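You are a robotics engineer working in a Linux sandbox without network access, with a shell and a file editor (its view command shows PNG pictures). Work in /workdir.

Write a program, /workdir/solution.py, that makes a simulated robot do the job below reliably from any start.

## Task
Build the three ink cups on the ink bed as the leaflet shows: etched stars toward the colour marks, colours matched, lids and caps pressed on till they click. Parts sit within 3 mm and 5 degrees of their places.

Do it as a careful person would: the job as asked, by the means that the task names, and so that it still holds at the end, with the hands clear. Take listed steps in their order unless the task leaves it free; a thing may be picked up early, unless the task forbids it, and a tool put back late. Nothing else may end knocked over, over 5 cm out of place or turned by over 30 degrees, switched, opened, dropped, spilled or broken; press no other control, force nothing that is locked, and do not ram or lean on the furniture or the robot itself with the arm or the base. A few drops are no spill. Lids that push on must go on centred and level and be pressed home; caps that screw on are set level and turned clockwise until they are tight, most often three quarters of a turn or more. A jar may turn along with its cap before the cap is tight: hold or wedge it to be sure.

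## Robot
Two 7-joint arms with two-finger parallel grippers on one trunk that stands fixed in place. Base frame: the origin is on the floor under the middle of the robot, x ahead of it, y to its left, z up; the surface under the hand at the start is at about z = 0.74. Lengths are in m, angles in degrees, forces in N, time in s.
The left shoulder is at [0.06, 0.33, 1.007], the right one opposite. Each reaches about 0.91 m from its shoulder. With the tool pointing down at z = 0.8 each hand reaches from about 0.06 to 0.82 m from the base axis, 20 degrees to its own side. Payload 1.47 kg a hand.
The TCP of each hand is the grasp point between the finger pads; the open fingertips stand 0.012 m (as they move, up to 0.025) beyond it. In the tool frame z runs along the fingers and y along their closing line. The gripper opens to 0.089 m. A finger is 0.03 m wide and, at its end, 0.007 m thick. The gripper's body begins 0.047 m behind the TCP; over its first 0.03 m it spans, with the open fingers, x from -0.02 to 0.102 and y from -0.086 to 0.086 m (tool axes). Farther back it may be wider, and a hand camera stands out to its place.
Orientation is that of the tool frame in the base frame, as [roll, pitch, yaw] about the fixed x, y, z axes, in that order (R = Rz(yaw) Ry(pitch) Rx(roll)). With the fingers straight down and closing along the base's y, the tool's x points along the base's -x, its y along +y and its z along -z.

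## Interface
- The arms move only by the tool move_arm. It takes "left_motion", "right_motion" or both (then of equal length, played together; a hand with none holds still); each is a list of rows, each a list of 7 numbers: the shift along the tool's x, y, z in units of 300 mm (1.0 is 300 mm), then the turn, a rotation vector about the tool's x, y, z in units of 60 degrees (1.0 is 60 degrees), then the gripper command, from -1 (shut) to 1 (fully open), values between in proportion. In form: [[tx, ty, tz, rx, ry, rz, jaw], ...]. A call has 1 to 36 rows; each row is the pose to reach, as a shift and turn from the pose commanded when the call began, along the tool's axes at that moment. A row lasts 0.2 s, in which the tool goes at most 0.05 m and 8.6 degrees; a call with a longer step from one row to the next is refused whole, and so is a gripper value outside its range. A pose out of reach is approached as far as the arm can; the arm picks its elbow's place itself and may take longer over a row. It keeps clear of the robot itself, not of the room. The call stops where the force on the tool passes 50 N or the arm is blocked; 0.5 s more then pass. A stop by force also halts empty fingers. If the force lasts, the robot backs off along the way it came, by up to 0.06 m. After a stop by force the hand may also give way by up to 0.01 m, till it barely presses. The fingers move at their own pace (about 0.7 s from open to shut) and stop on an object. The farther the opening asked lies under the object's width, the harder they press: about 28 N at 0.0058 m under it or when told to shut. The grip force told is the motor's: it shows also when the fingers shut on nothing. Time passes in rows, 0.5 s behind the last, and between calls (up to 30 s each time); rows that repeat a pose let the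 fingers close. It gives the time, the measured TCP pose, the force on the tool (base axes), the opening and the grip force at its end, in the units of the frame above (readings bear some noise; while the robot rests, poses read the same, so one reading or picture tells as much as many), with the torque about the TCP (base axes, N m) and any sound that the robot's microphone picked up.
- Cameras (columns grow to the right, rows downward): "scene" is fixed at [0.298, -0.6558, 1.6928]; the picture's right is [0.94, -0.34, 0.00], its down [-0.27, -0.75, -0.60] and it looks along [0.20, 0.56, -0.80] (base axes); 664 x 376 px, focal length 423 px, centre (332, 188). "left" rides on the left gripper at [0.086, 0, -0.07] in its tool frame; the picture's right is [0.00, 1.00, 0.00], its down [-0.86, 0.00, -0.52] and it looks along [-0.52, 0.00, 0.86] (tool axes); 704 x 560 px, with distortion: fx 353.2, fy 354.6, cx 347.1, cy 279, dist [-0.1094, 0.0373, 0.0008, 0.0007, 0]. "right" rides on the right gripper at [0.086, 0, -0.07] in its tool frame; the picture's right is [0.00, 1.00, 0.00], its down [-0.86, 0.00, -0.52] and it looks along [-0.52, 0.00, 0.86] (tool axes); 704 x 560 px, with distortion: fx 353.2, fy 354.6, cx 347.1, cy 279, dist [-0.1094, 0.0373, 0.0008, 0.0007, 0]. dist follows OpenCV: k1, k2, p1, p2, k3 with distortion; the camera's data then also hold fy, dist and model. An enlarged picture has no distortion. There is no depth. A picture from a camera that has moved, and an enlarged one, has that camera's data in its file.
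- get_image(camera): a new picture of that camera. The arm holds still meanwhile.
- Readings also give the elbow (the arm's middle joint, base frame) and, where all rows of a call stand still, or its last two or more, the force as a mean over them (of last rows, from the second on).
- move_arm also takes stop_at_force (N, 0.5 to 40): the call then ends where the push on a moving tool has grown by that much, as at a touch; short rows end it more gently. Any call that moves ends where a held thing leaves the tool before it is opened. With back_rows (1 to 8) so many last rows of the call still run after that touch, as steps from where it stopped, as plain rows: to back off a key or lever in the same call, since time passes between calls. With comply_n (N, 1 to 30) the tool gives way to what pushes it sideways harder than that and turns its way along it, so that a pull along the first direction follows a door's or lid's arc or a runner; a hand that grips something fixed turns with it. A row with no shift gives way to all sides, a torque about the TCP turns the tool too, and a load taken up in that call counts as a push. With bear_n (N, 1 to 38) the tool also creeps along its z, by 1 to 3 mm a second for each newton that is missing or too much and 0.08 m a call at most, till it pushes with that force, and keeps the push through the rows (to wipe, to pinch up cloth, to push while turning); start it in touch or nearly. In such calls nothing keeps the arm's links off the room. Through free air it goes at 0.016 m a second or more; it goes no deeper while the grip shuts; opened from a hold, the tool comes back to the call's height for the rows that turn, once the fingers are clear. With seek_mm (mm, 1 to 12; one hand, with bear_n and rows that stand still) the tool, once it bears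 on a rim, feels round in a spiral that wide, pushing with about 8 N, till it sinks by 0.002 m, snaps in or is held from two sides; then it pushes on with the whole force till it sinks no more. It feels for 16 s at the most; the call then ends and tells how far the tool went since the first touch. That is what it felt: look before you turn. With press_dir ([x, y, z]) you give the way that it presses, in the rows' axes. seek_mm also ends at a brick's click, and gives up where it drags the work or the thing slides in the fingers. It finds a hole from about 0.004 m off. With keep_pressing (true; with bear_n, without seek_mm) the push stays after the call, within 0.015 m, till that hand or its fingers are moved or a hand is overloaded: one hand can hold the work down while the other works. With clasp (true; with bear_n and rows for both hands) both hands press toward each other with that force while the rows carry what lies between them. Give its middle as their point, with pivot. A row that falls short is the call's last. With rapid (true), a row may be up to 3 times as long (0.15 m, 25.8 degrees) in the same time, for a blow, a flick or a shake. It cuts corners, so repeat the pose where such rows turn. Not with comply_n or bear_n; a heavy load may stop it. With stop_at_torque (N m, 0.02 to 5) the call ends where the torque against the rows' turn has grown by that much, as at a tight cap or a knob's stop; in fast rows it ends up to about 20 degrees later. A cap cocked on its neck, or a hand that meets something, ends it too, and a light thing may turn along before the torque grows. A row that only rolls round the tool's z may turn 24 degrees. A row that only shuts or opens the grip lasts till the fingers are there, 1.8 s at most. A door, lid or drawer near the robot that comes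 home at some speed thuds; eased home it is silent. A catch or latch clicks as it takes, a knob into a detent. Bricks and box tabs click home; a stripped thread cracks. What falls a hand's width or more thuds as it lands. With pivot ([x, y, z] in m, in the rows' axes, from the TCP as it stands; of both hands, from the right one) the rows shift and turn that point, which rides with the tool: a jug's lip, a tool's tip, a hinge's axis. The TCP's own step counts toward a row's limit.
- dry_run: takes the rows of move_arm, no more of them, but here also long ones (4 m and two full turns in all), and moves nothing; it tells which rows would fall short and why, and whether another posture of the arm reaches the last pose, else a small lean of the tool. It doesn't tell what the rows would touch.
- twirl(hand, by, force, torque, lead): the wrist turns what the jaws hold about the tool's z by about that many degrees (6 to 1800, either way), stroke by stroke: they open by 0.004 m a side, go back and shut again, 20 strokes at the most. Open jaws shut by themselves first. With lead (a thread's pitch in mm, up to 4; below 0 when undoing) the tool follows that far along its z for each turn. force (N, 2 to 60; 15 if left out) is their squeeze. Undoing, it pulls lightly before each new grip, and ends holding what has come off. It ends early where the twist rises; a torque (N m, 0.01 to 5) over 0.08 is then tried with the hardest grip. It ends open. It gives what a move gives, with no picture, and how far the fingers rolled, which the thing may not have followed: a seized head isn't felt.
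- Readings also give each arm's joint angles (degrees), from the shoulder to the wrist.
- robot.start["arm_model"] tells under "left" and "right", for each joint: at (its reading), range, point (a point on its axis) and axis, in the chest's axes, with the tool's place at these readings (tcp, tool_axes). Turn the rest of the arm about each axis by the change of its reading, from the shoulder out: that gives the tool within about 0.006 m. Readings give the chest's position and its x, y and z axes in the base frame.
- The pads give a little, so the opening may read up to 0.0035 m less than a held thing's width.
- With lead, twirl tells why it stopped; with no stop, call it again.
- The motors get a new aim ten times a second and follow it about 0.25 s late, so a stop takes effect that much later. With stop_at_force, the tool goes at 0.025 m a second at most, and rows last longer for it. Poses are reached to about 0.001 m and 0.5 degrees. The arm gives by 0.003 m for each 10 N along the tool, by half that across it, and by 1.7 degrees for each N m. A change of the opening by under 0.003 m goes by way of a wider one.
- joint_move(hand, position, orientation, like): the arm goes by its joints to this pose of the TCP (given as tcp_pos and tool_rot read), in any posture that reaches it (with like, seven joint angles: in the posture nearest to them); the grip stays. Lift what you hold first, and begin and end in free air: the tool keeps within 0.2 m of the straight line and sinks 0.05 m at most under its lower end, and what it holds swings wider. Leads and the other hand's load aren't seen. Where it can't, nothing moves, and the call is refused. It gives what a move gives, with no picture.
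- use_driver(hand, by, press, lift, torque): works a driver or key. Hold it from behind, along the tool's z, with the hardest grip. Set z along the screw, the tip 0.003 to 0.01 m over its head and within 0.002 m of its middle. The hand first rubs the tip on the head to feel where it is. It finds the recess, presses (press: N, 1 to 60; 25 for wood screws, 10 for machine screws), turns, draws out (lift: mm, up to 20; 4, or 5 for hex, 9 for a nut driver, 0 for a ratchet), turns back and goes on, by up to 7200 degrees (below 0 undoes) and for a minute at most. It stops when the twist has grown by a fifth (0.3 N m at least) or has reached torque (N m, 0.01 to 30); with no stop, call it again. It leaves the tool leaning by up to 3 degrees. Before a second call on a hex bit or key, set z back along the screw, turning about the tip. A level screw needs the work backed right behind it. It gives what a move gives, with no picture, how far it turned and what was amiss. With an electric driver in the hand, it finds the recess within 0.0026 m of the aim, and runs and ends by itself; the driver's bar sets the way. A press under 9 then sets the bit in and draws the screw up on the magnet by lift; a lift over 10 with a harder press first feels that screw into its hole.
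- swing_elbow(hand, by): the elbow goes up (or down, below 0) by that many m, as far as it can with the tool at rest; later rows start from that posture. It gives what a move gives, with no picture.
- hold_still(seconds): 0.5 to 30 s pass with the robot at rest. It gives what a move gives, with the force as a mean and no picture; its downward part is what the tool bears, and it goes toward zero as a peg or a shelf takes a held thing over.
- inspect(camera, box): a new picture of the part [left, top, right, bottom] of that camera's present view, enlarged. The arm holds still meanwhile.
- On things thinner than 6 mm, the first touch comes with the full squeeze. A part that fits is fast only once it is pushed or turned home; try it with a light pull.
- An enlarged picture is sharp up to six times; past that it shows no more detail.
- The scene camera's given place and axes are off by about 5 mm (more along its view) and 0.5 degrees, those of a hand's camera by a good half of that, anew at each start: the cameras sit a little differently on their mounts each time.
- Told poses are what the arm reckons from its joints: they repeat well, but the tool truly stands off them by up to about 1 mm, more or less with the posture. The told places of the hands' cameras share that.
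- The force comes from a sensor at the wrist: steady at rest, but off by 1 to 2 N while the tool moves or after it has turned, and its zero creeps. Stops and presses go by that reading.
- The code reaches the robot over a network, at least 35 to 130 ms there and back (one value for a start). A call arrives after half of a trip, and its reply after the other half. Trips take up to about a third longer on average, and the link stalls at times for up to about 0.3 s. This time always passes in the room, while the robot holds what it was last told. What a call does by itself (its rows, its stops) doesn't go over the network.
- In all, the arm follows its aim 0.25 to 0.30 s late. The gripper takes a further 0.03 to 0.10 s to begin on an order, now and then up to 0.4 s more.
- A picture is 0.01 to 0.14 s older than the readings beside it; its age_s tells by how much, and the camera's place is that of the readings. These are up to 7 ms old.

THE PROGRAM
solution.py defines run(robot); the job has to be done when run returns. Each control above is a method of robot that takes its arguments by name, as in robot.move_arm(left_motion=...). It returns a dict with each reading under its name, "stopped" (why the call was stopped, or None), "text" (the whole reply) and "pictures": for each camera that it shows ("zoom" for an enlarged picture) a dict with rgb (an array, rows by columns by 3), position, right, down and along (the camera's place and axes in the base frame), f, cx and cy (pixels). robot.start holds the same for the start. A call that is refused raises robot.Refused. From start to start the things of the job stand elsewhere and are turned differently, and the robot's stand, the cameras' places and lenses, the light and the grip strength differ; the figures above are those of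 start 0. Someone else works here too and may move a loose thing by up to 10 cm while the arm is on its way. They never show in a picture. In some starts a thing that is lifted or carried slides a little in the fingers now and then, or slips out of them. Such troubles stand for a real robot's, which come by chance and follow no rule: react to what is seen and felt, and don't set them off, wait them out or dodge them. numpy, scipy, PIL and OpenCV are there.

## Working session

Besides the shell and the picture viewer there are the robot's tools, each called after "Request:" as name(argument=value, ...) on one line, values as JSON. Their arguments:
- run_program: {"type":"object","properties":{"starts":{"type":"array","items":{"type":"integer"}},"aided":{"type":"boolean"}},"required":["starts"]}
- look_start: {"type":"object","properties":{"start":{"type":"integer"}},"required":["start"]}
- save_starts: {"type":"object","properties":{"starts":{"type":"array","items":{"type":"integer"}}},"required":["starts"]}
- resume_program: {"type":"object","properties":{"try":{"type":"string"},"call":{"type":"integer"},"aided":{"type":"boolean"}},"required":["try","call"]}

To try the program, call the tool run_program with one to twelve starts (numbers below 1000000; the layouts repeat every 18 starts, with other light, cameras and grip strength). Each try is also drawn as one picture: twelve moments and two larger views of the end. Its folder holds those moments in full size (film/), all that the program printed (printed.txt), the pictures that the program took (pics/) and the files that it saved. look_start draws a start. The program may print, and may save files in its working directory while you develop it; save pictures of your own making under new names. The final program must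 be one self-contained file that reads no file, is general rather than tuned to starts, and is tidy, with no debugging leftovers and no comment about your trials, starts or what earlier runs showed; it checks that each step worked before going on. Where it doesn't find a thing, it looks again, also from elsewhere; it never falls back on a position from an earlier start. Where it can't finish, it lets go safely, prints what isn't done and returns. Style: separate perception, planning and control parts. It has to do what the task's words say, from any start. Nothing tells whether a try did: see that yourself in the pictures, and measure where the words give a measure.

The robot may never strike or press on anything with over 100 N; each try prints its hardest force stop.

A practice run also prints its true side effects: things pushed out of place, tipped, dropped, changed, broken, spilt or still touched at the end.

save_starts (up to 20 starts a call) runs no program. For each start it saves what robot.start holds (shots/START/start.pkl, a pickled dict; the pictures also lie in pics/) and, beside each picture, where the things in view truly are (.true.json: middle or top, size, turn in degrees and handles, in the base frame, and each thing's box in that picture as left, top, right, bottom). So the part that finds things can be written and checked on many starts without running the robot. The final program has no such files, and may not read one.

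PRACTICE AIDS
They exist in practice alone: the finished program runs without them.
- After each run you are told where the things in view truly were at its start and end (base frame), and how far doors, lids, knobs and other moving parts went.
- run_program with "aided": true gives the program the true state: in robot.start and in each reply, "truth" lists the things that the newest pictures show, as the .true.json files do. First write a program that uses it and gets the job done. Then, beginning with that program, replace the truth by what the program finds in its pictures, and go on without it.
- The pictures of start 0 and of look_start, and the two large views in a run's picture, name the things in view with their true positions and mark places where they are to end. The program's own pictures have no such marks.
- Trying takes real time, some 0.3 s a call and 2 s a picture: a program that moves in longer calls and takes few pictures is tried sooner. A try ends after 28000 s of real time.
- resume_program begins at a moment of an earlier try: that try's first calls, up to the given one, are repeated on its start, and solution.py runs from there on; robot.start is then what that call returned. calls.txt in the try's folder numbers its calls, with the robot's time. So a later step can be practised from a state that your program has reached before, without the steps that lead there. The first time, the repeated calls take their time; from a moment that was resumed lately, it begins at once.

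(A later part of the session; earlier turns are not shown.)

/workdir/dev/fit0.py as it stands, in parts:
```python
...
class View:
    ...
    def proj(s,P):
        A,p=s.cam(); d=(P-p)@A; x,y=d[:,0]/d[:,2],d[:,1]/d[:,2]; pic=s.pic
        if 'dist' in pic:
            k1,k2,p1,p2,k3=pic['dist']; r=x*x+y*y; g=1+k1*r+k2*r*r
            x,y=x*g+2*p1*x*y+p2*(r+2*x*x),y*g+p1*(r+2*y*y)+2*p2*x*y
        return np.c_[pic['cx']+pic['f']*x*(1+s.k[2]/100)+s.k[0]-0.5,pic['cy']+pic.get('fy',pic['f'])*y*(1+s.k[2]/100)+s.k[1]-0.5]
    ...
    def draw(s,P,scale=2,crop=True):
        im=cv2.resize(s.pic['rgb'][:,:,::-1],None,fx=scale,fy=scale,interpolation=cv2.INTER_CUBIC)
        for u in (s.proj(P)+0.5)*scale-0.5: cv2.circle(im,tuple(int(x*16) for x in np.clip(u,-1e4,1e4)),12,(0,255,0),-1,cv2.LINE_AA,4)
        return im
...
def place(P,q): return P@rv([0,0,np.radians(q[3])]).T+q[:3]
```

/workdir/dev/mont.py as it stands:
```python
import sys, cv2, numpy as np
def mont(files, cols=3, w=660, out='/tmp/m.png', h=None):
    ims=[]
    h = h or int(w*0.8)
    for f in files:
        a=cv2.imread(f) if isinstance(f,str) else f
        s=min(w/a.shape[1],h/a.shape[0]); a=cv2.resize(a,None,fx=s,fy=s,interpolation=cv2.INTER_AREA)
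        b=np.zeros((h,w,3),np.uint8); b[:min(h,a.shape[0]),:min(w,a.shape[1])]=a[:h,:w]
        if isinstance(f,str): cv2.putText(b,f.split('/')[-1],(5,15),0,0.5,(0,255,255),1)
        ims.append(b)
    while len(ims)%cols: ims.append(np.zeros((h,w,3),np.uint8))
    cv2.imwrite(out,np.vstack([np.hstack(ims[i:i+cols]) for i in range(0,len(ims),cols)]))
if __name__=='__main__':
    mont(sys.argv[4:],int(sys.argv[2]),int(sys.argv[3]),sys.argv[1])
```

View /tmp/m.png

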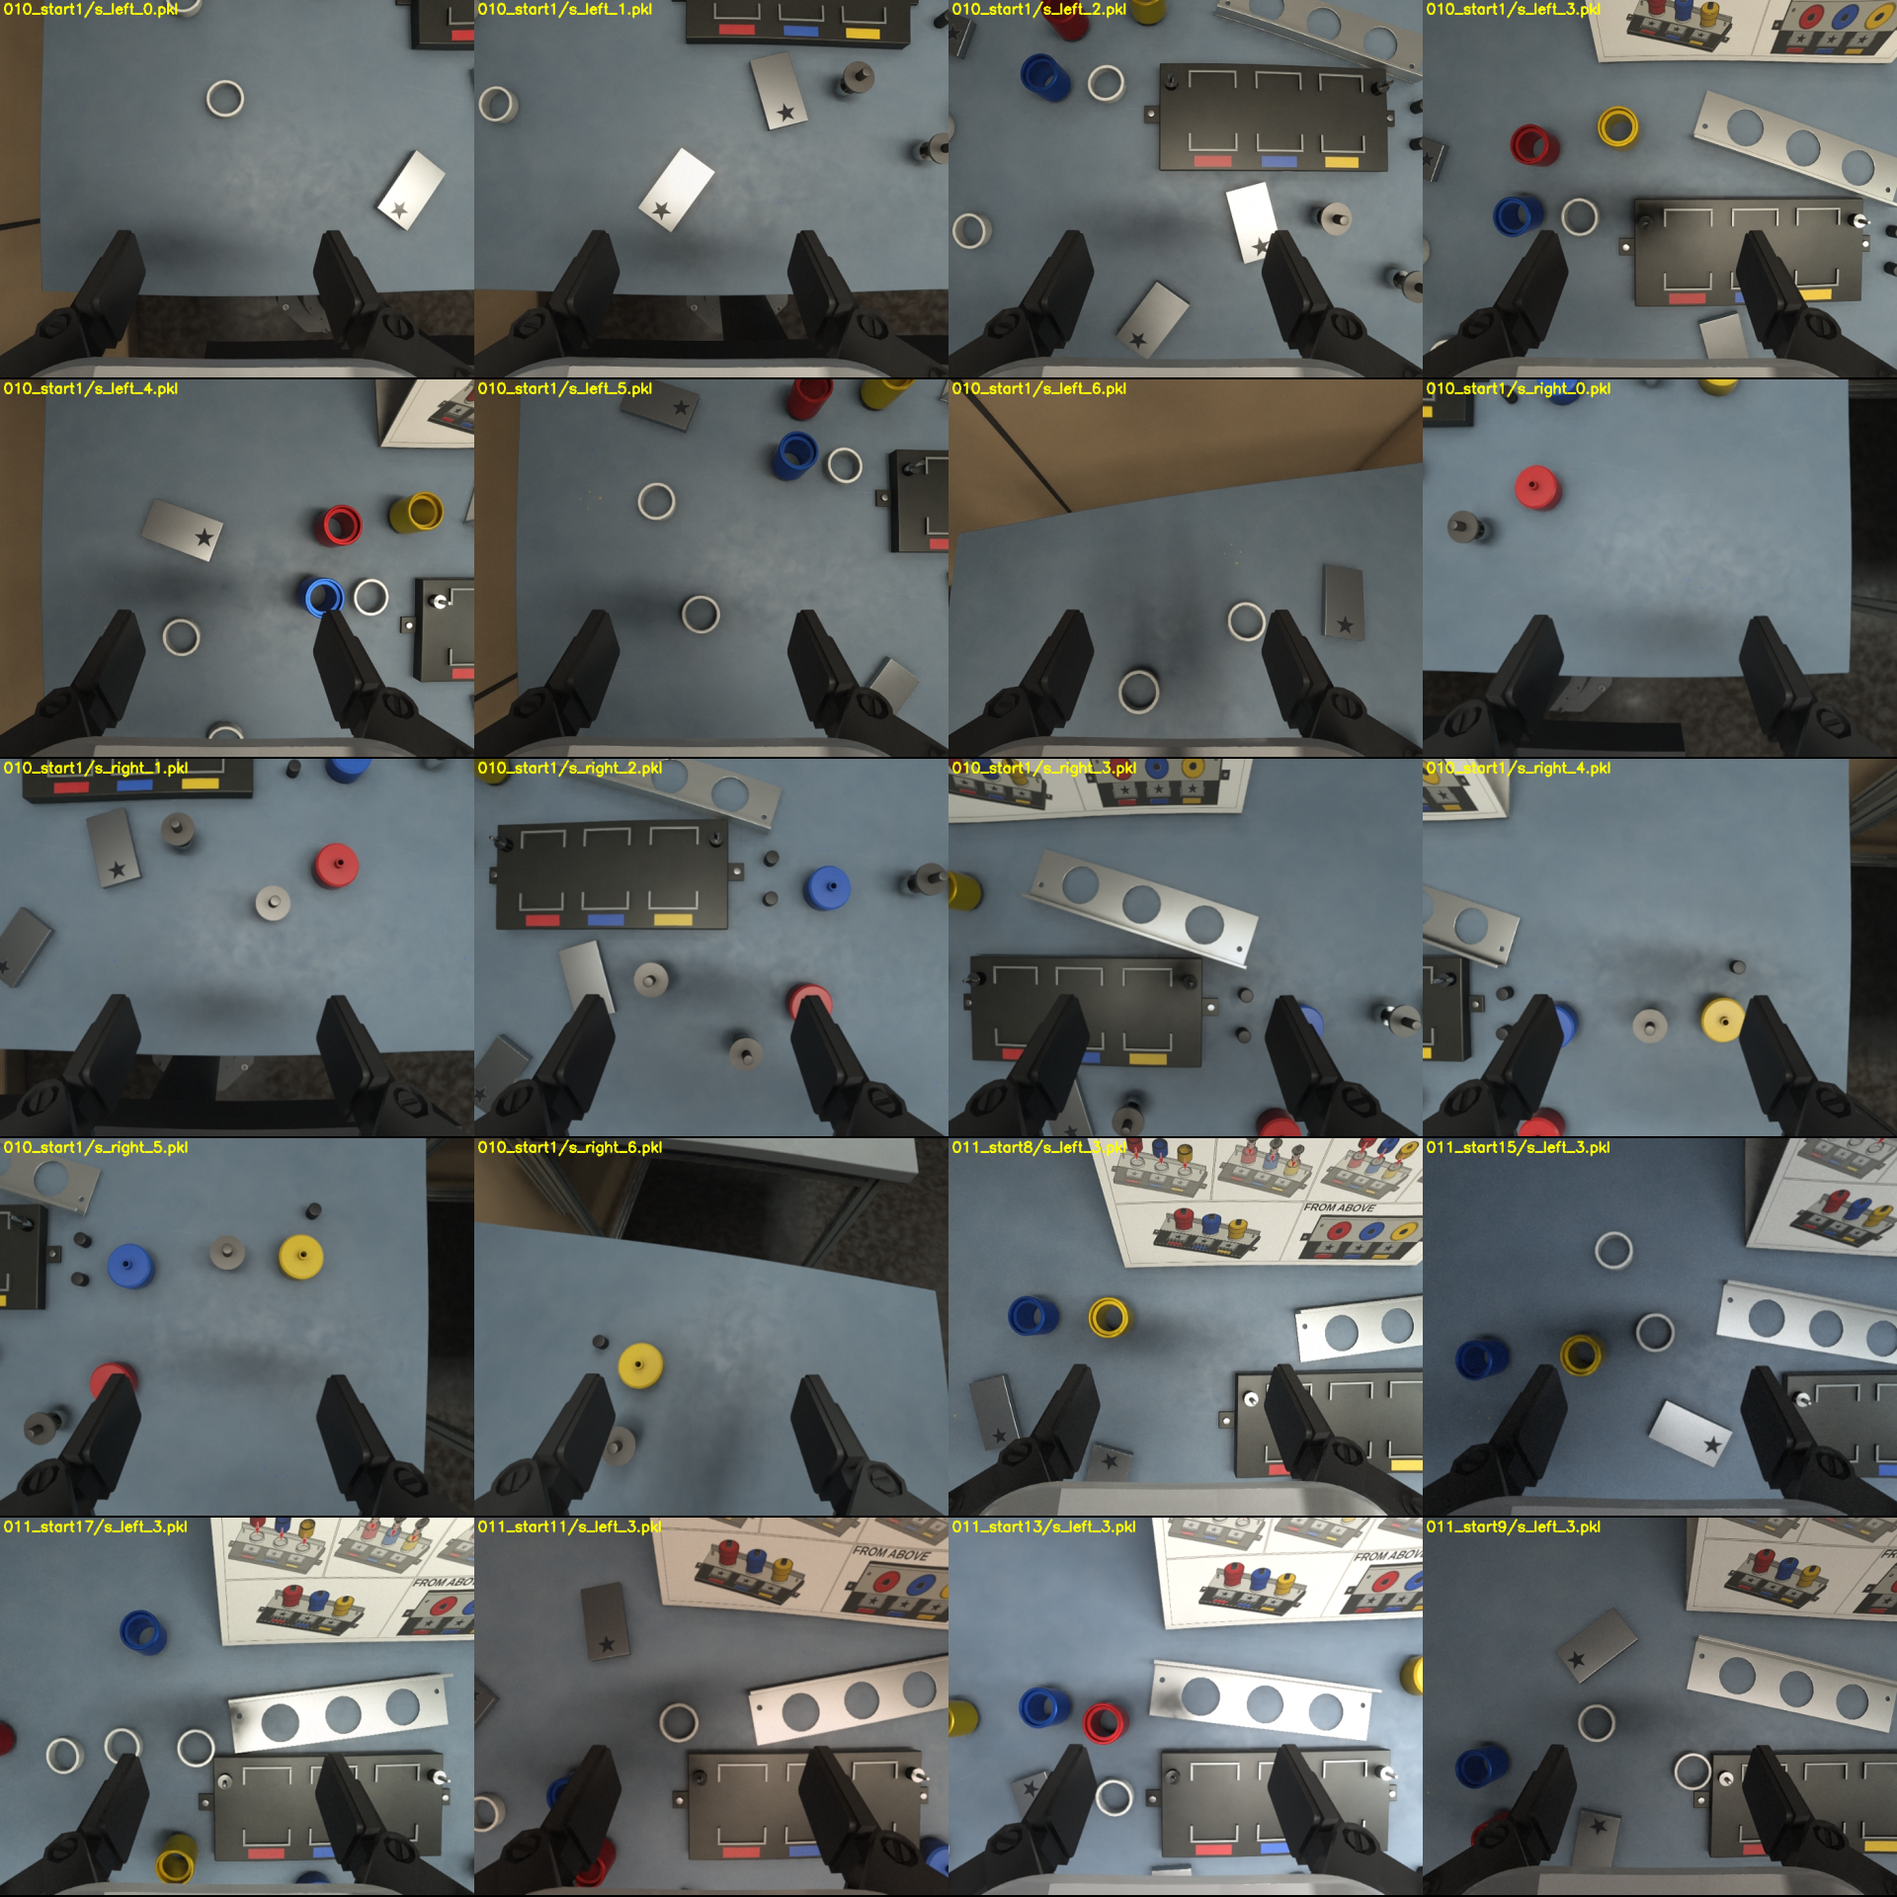

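```bash
cd /workdir; cat > dev/data.py <<'E'
import pickle,glob,numpy as np
np.set_printoptions(suppress=True, linewidth=200, precision=2)
def load(f): return pickle.load(open(f,'rb'))
def folder(s): return '/workdir/runs/%s_start%d/'%('010' if s<6 else '011',s)
def pics(s): return [load(folder(s)+'s_%s_%d.pkl'%(h,k)) for h in('left','right') for k in range(7)]
def truth(P):
    seen={}
    for p in P:
        T=p['truth']; T=T['things'] if isinstance(T,dict) else T
        for t in T: seen[(t['name'],tuple(t['centre']))]=t
    return list(seen.values())
E
python3 - <<'E'
import sys; sys.path.insert(0,'/workdir/dev')
from data import *
for s in range(18):
    P=pics(s); T=truth(P)
    print(s,len(T),[ (t['name'][:12],t['centre'],t['size'],t['yaw'],t['tilt'],t['foot_top_z']) for t in T if t['name'] not in ('etched plate','cup frame','doctor ring','cup barrel','magnet core','cup lid','filler cap')],[round(P[i]['f']) for i in (0,7)],P[0]['rgb'].shape,P[0]['dist'][:2])
print({t['name']:t['size'] for t in T})
for s in (0,8,15):
  for p in pics(s)[::7]:
    from scipy.spatial.transform import Rotation
    h=p['hand']; R=Rotation.from_euler('xyz',p['rep'][h+'_tool_rot'],degrees=True).as_matrix()
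    print(R.T@(np.array(p['position'])-p['rep'][h+'_tcp_pos'])*1000,(R.T@p['along']*100),R.T@p['right']*100,p['cx'],p['cy'])
E
```

```text
0 18 [] [353, 353] (560, 704, 3) [-0.11  0.04]
1 16 [] [353, 353] (560, 704, 3) [-0.11  0.04]
2 16 [] [353, 353] (560, 704, 3) [-0.11  0.04]
3 16 [] [353, 353] (560, 704, 3) [-0.11  0.04]
4 17 [] [353, 353] (560, 704, 3) [-0.11  0.04]
5 16 [] [353, 353] (560, 704, 3) [-0.11  0.04]
6 17 [] [353, 353] (560, 704, 3) [-0.11  0.04]
7 16 [] [353, 353] (560, 704, 3) [-0.11  0.04]
8 16 [] [353, 353] (560, 704, 3) [-0.11  0.04]
9 16 [] [353, 353] (560, 704, 3) [-0.11  0.04]
10 16 [] [353, 353] (560, 704, 3) [-0.11  0.04]
11 16 [] [353, 353] (560, 704, 3) [-0.11  0.04]
12 16 [] [353, 353] (560, 704, 3) [-0.11  0.04]
13 16 [] [353, 353] (560, 704, 3) [-0.11  0.04]
14 18 [] [353, 353] (560, 704, 3) [-0.11  0.04]
15 16 [] [353, 353] (560, 704, 3) [-0.11  0.04]
16 16 [] [353, 353] (560, 704, 3) [-0.11  0.04]
17 16 [] [353, 353] (560, 704, 3) [-0.11  0.04]
{'etched plate': [0.056, 0.1, 0.01], 'cup frame': [0.308, 0.072, 0.02], 'doctor ring': [0.05, 0.05, 0.013], 'cup barrel': [0.05, 0.05, 0.043], 'magnet core': [0.041, 0.041, 0.054], 'cup lid': [0.057, 0.057, 0.03]}
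[ 85.02  -0.28 -67.95] [-51.79  -0.12  85.54] [ -0.18 100.     0.03] 347.1 279.0
[ 85.96  -1.16 -69.05] [-51.73   0.02  85.59] [ -0.05 100.    -0.05] 347.1 279.0
[ 84.61  -0.11 -68.81] [-51.65  -0.03  85.63] [  0.28 100.     0.2 ] 347.1 279.0
[ 84.99   0.38 -69.76] [-51.7   0.1  85.6] [  0.17 100.    -0.01] 347.1 279.0
[ 84.87  -0.21 -68.24] [-51.75  -0.08  85.57] [  0.04 100.     0.11] 347.1 279.0
[ 86.03  -0.91 -68.82] [-51.81  -0.05  85.53] [ -0.07 100.     0.01] 347.1 279.0
```

```bash
cd /workdir; python3 dev/mont.py /tmp/m1.png 4 490 runs/006_start0/grip_*.png
```

```text
(no output)
```

View /tmp/m1.png

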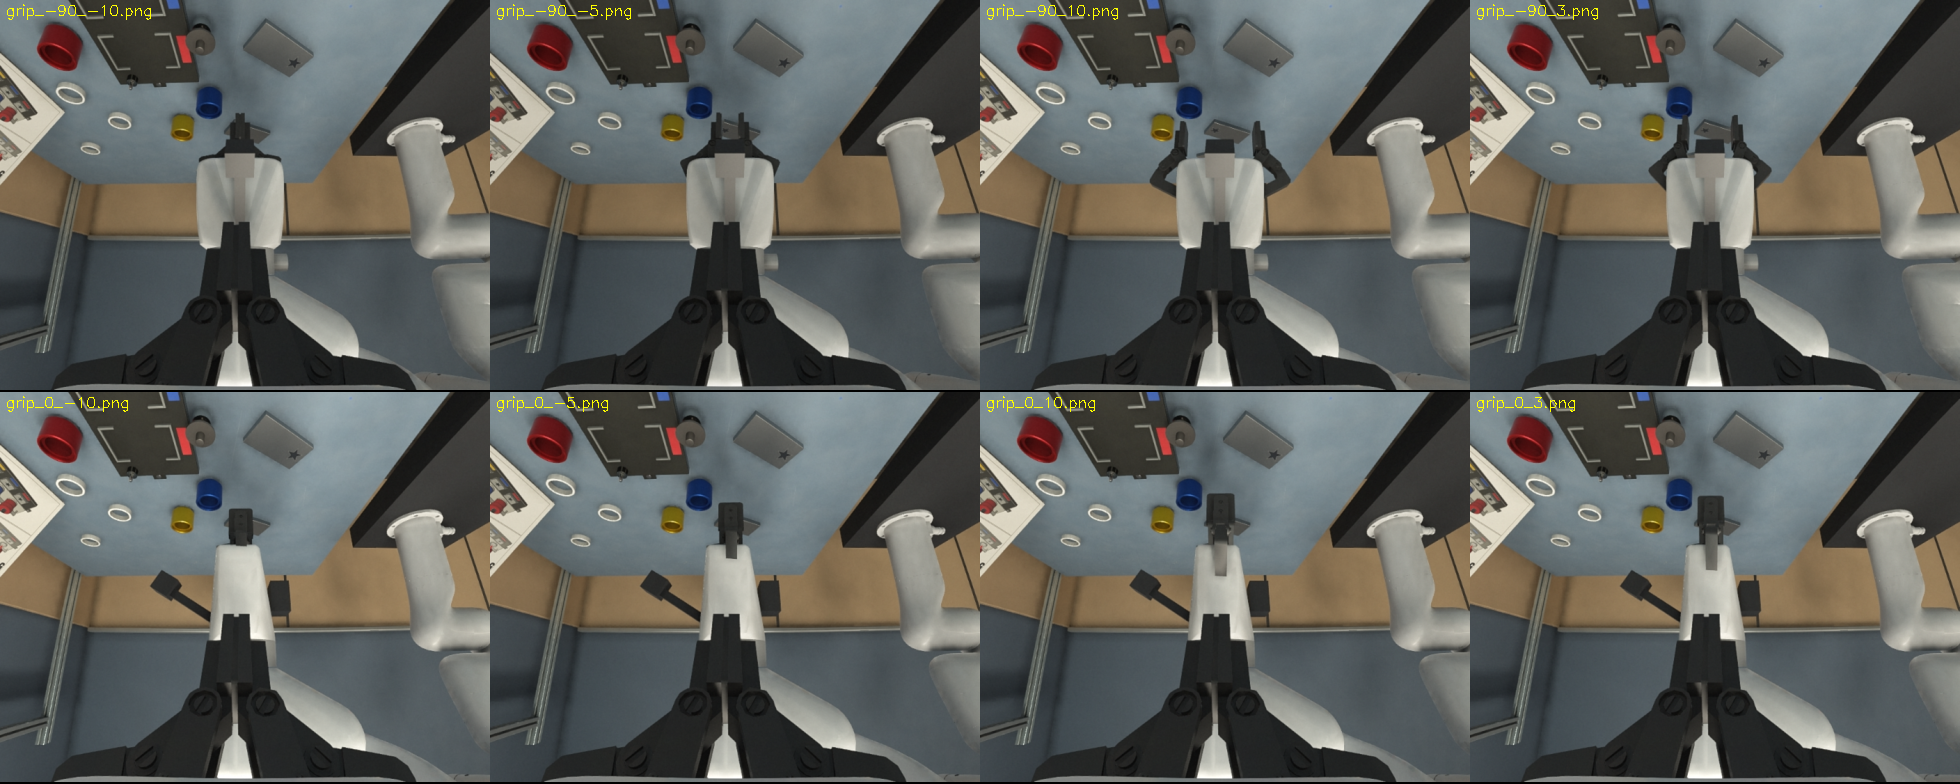

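```bash
cd /workdir; python3 - <<'E'
import sys; sys.path.insert(0,'/workdir/dev')
from fit0 import *
p=load('runs/004_start0/leaf.pkl'); v=View(p)
im=p['rgb']; g=cv2.cvtColor(im,cv2.COLOR_RGB2GRAY); m=(g>150).astype(np.uint8)
c=max(cv2.findContours(m,cv2.RETR_EXTERNAL,cv2.CHAIN_APPROX_NONE)[0],key=cv2.contourArea)
q=cv2.approxPolyDP(c,12,True)[:,0].astype(float); print(q)
def model(x):
    X,Y,yaw,W,H,e,z=x; e=np.radians(e)
    P=np.array([[0,-W/2,0],[0,W/2,0],[H*np.cos(e),W/2,H*np.sin(e)],[H*np.cos(e),-W/2,H*np.sin(e)]])
    return place(P,np.array([X,Y,z,yaw]))
def res(x):
    u=v.proj(model(np.r_[x,742])); d=u[:,None]-q[None]; k=np.linalg.norm(d,axis=2).argmin(1); return d[np.arange(4),k].ravel()
r=least_squares(res,[900,0,0,400,300,55]); print(r.x,r.fun)
cv2.imwrite('/tmp/a.png',v.draw(model(np.r_[r.x,742]),1))
mont(['/tmp/a.png',load('runs/010_start0/s_left_4.pkl')['rgb'][:,:,::-1],load('runs/010_start0/s_right_3.pkl')['rgb'][:,:,::-1]],3,660,'/tmp/m.png')
E
grep -o "ink cup leaflet[^}]*" runs/008_start10/printed.txt | head -2; python3 - <<'E'
import pickle,glob
for f in sorted(glob.glob('/workdir/runs/0*/*.pkl')):
    if '/s_' in f: continue
    T=pickle.load(open(f,'rb')).get('truth')
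    if not T: continue
    T=T['things'] if isinstance(T,dict) else T
    L=[t for t in T if 'leaf' in t['name']]
    if L: print(f,L); break
E
```

```text
[[ 51. 311.]
 [210. 313.]
 [212. 338.]
 [560. 337.]
 [560.  89.]
 [212.  87.]
 [211. 311.]]
[884.481  31.13    0.105 422.176 301.38   59.316] [ 0.097  0.023  0.064 -0.022 -0.066 -0.114 -0.098  0.112]
```

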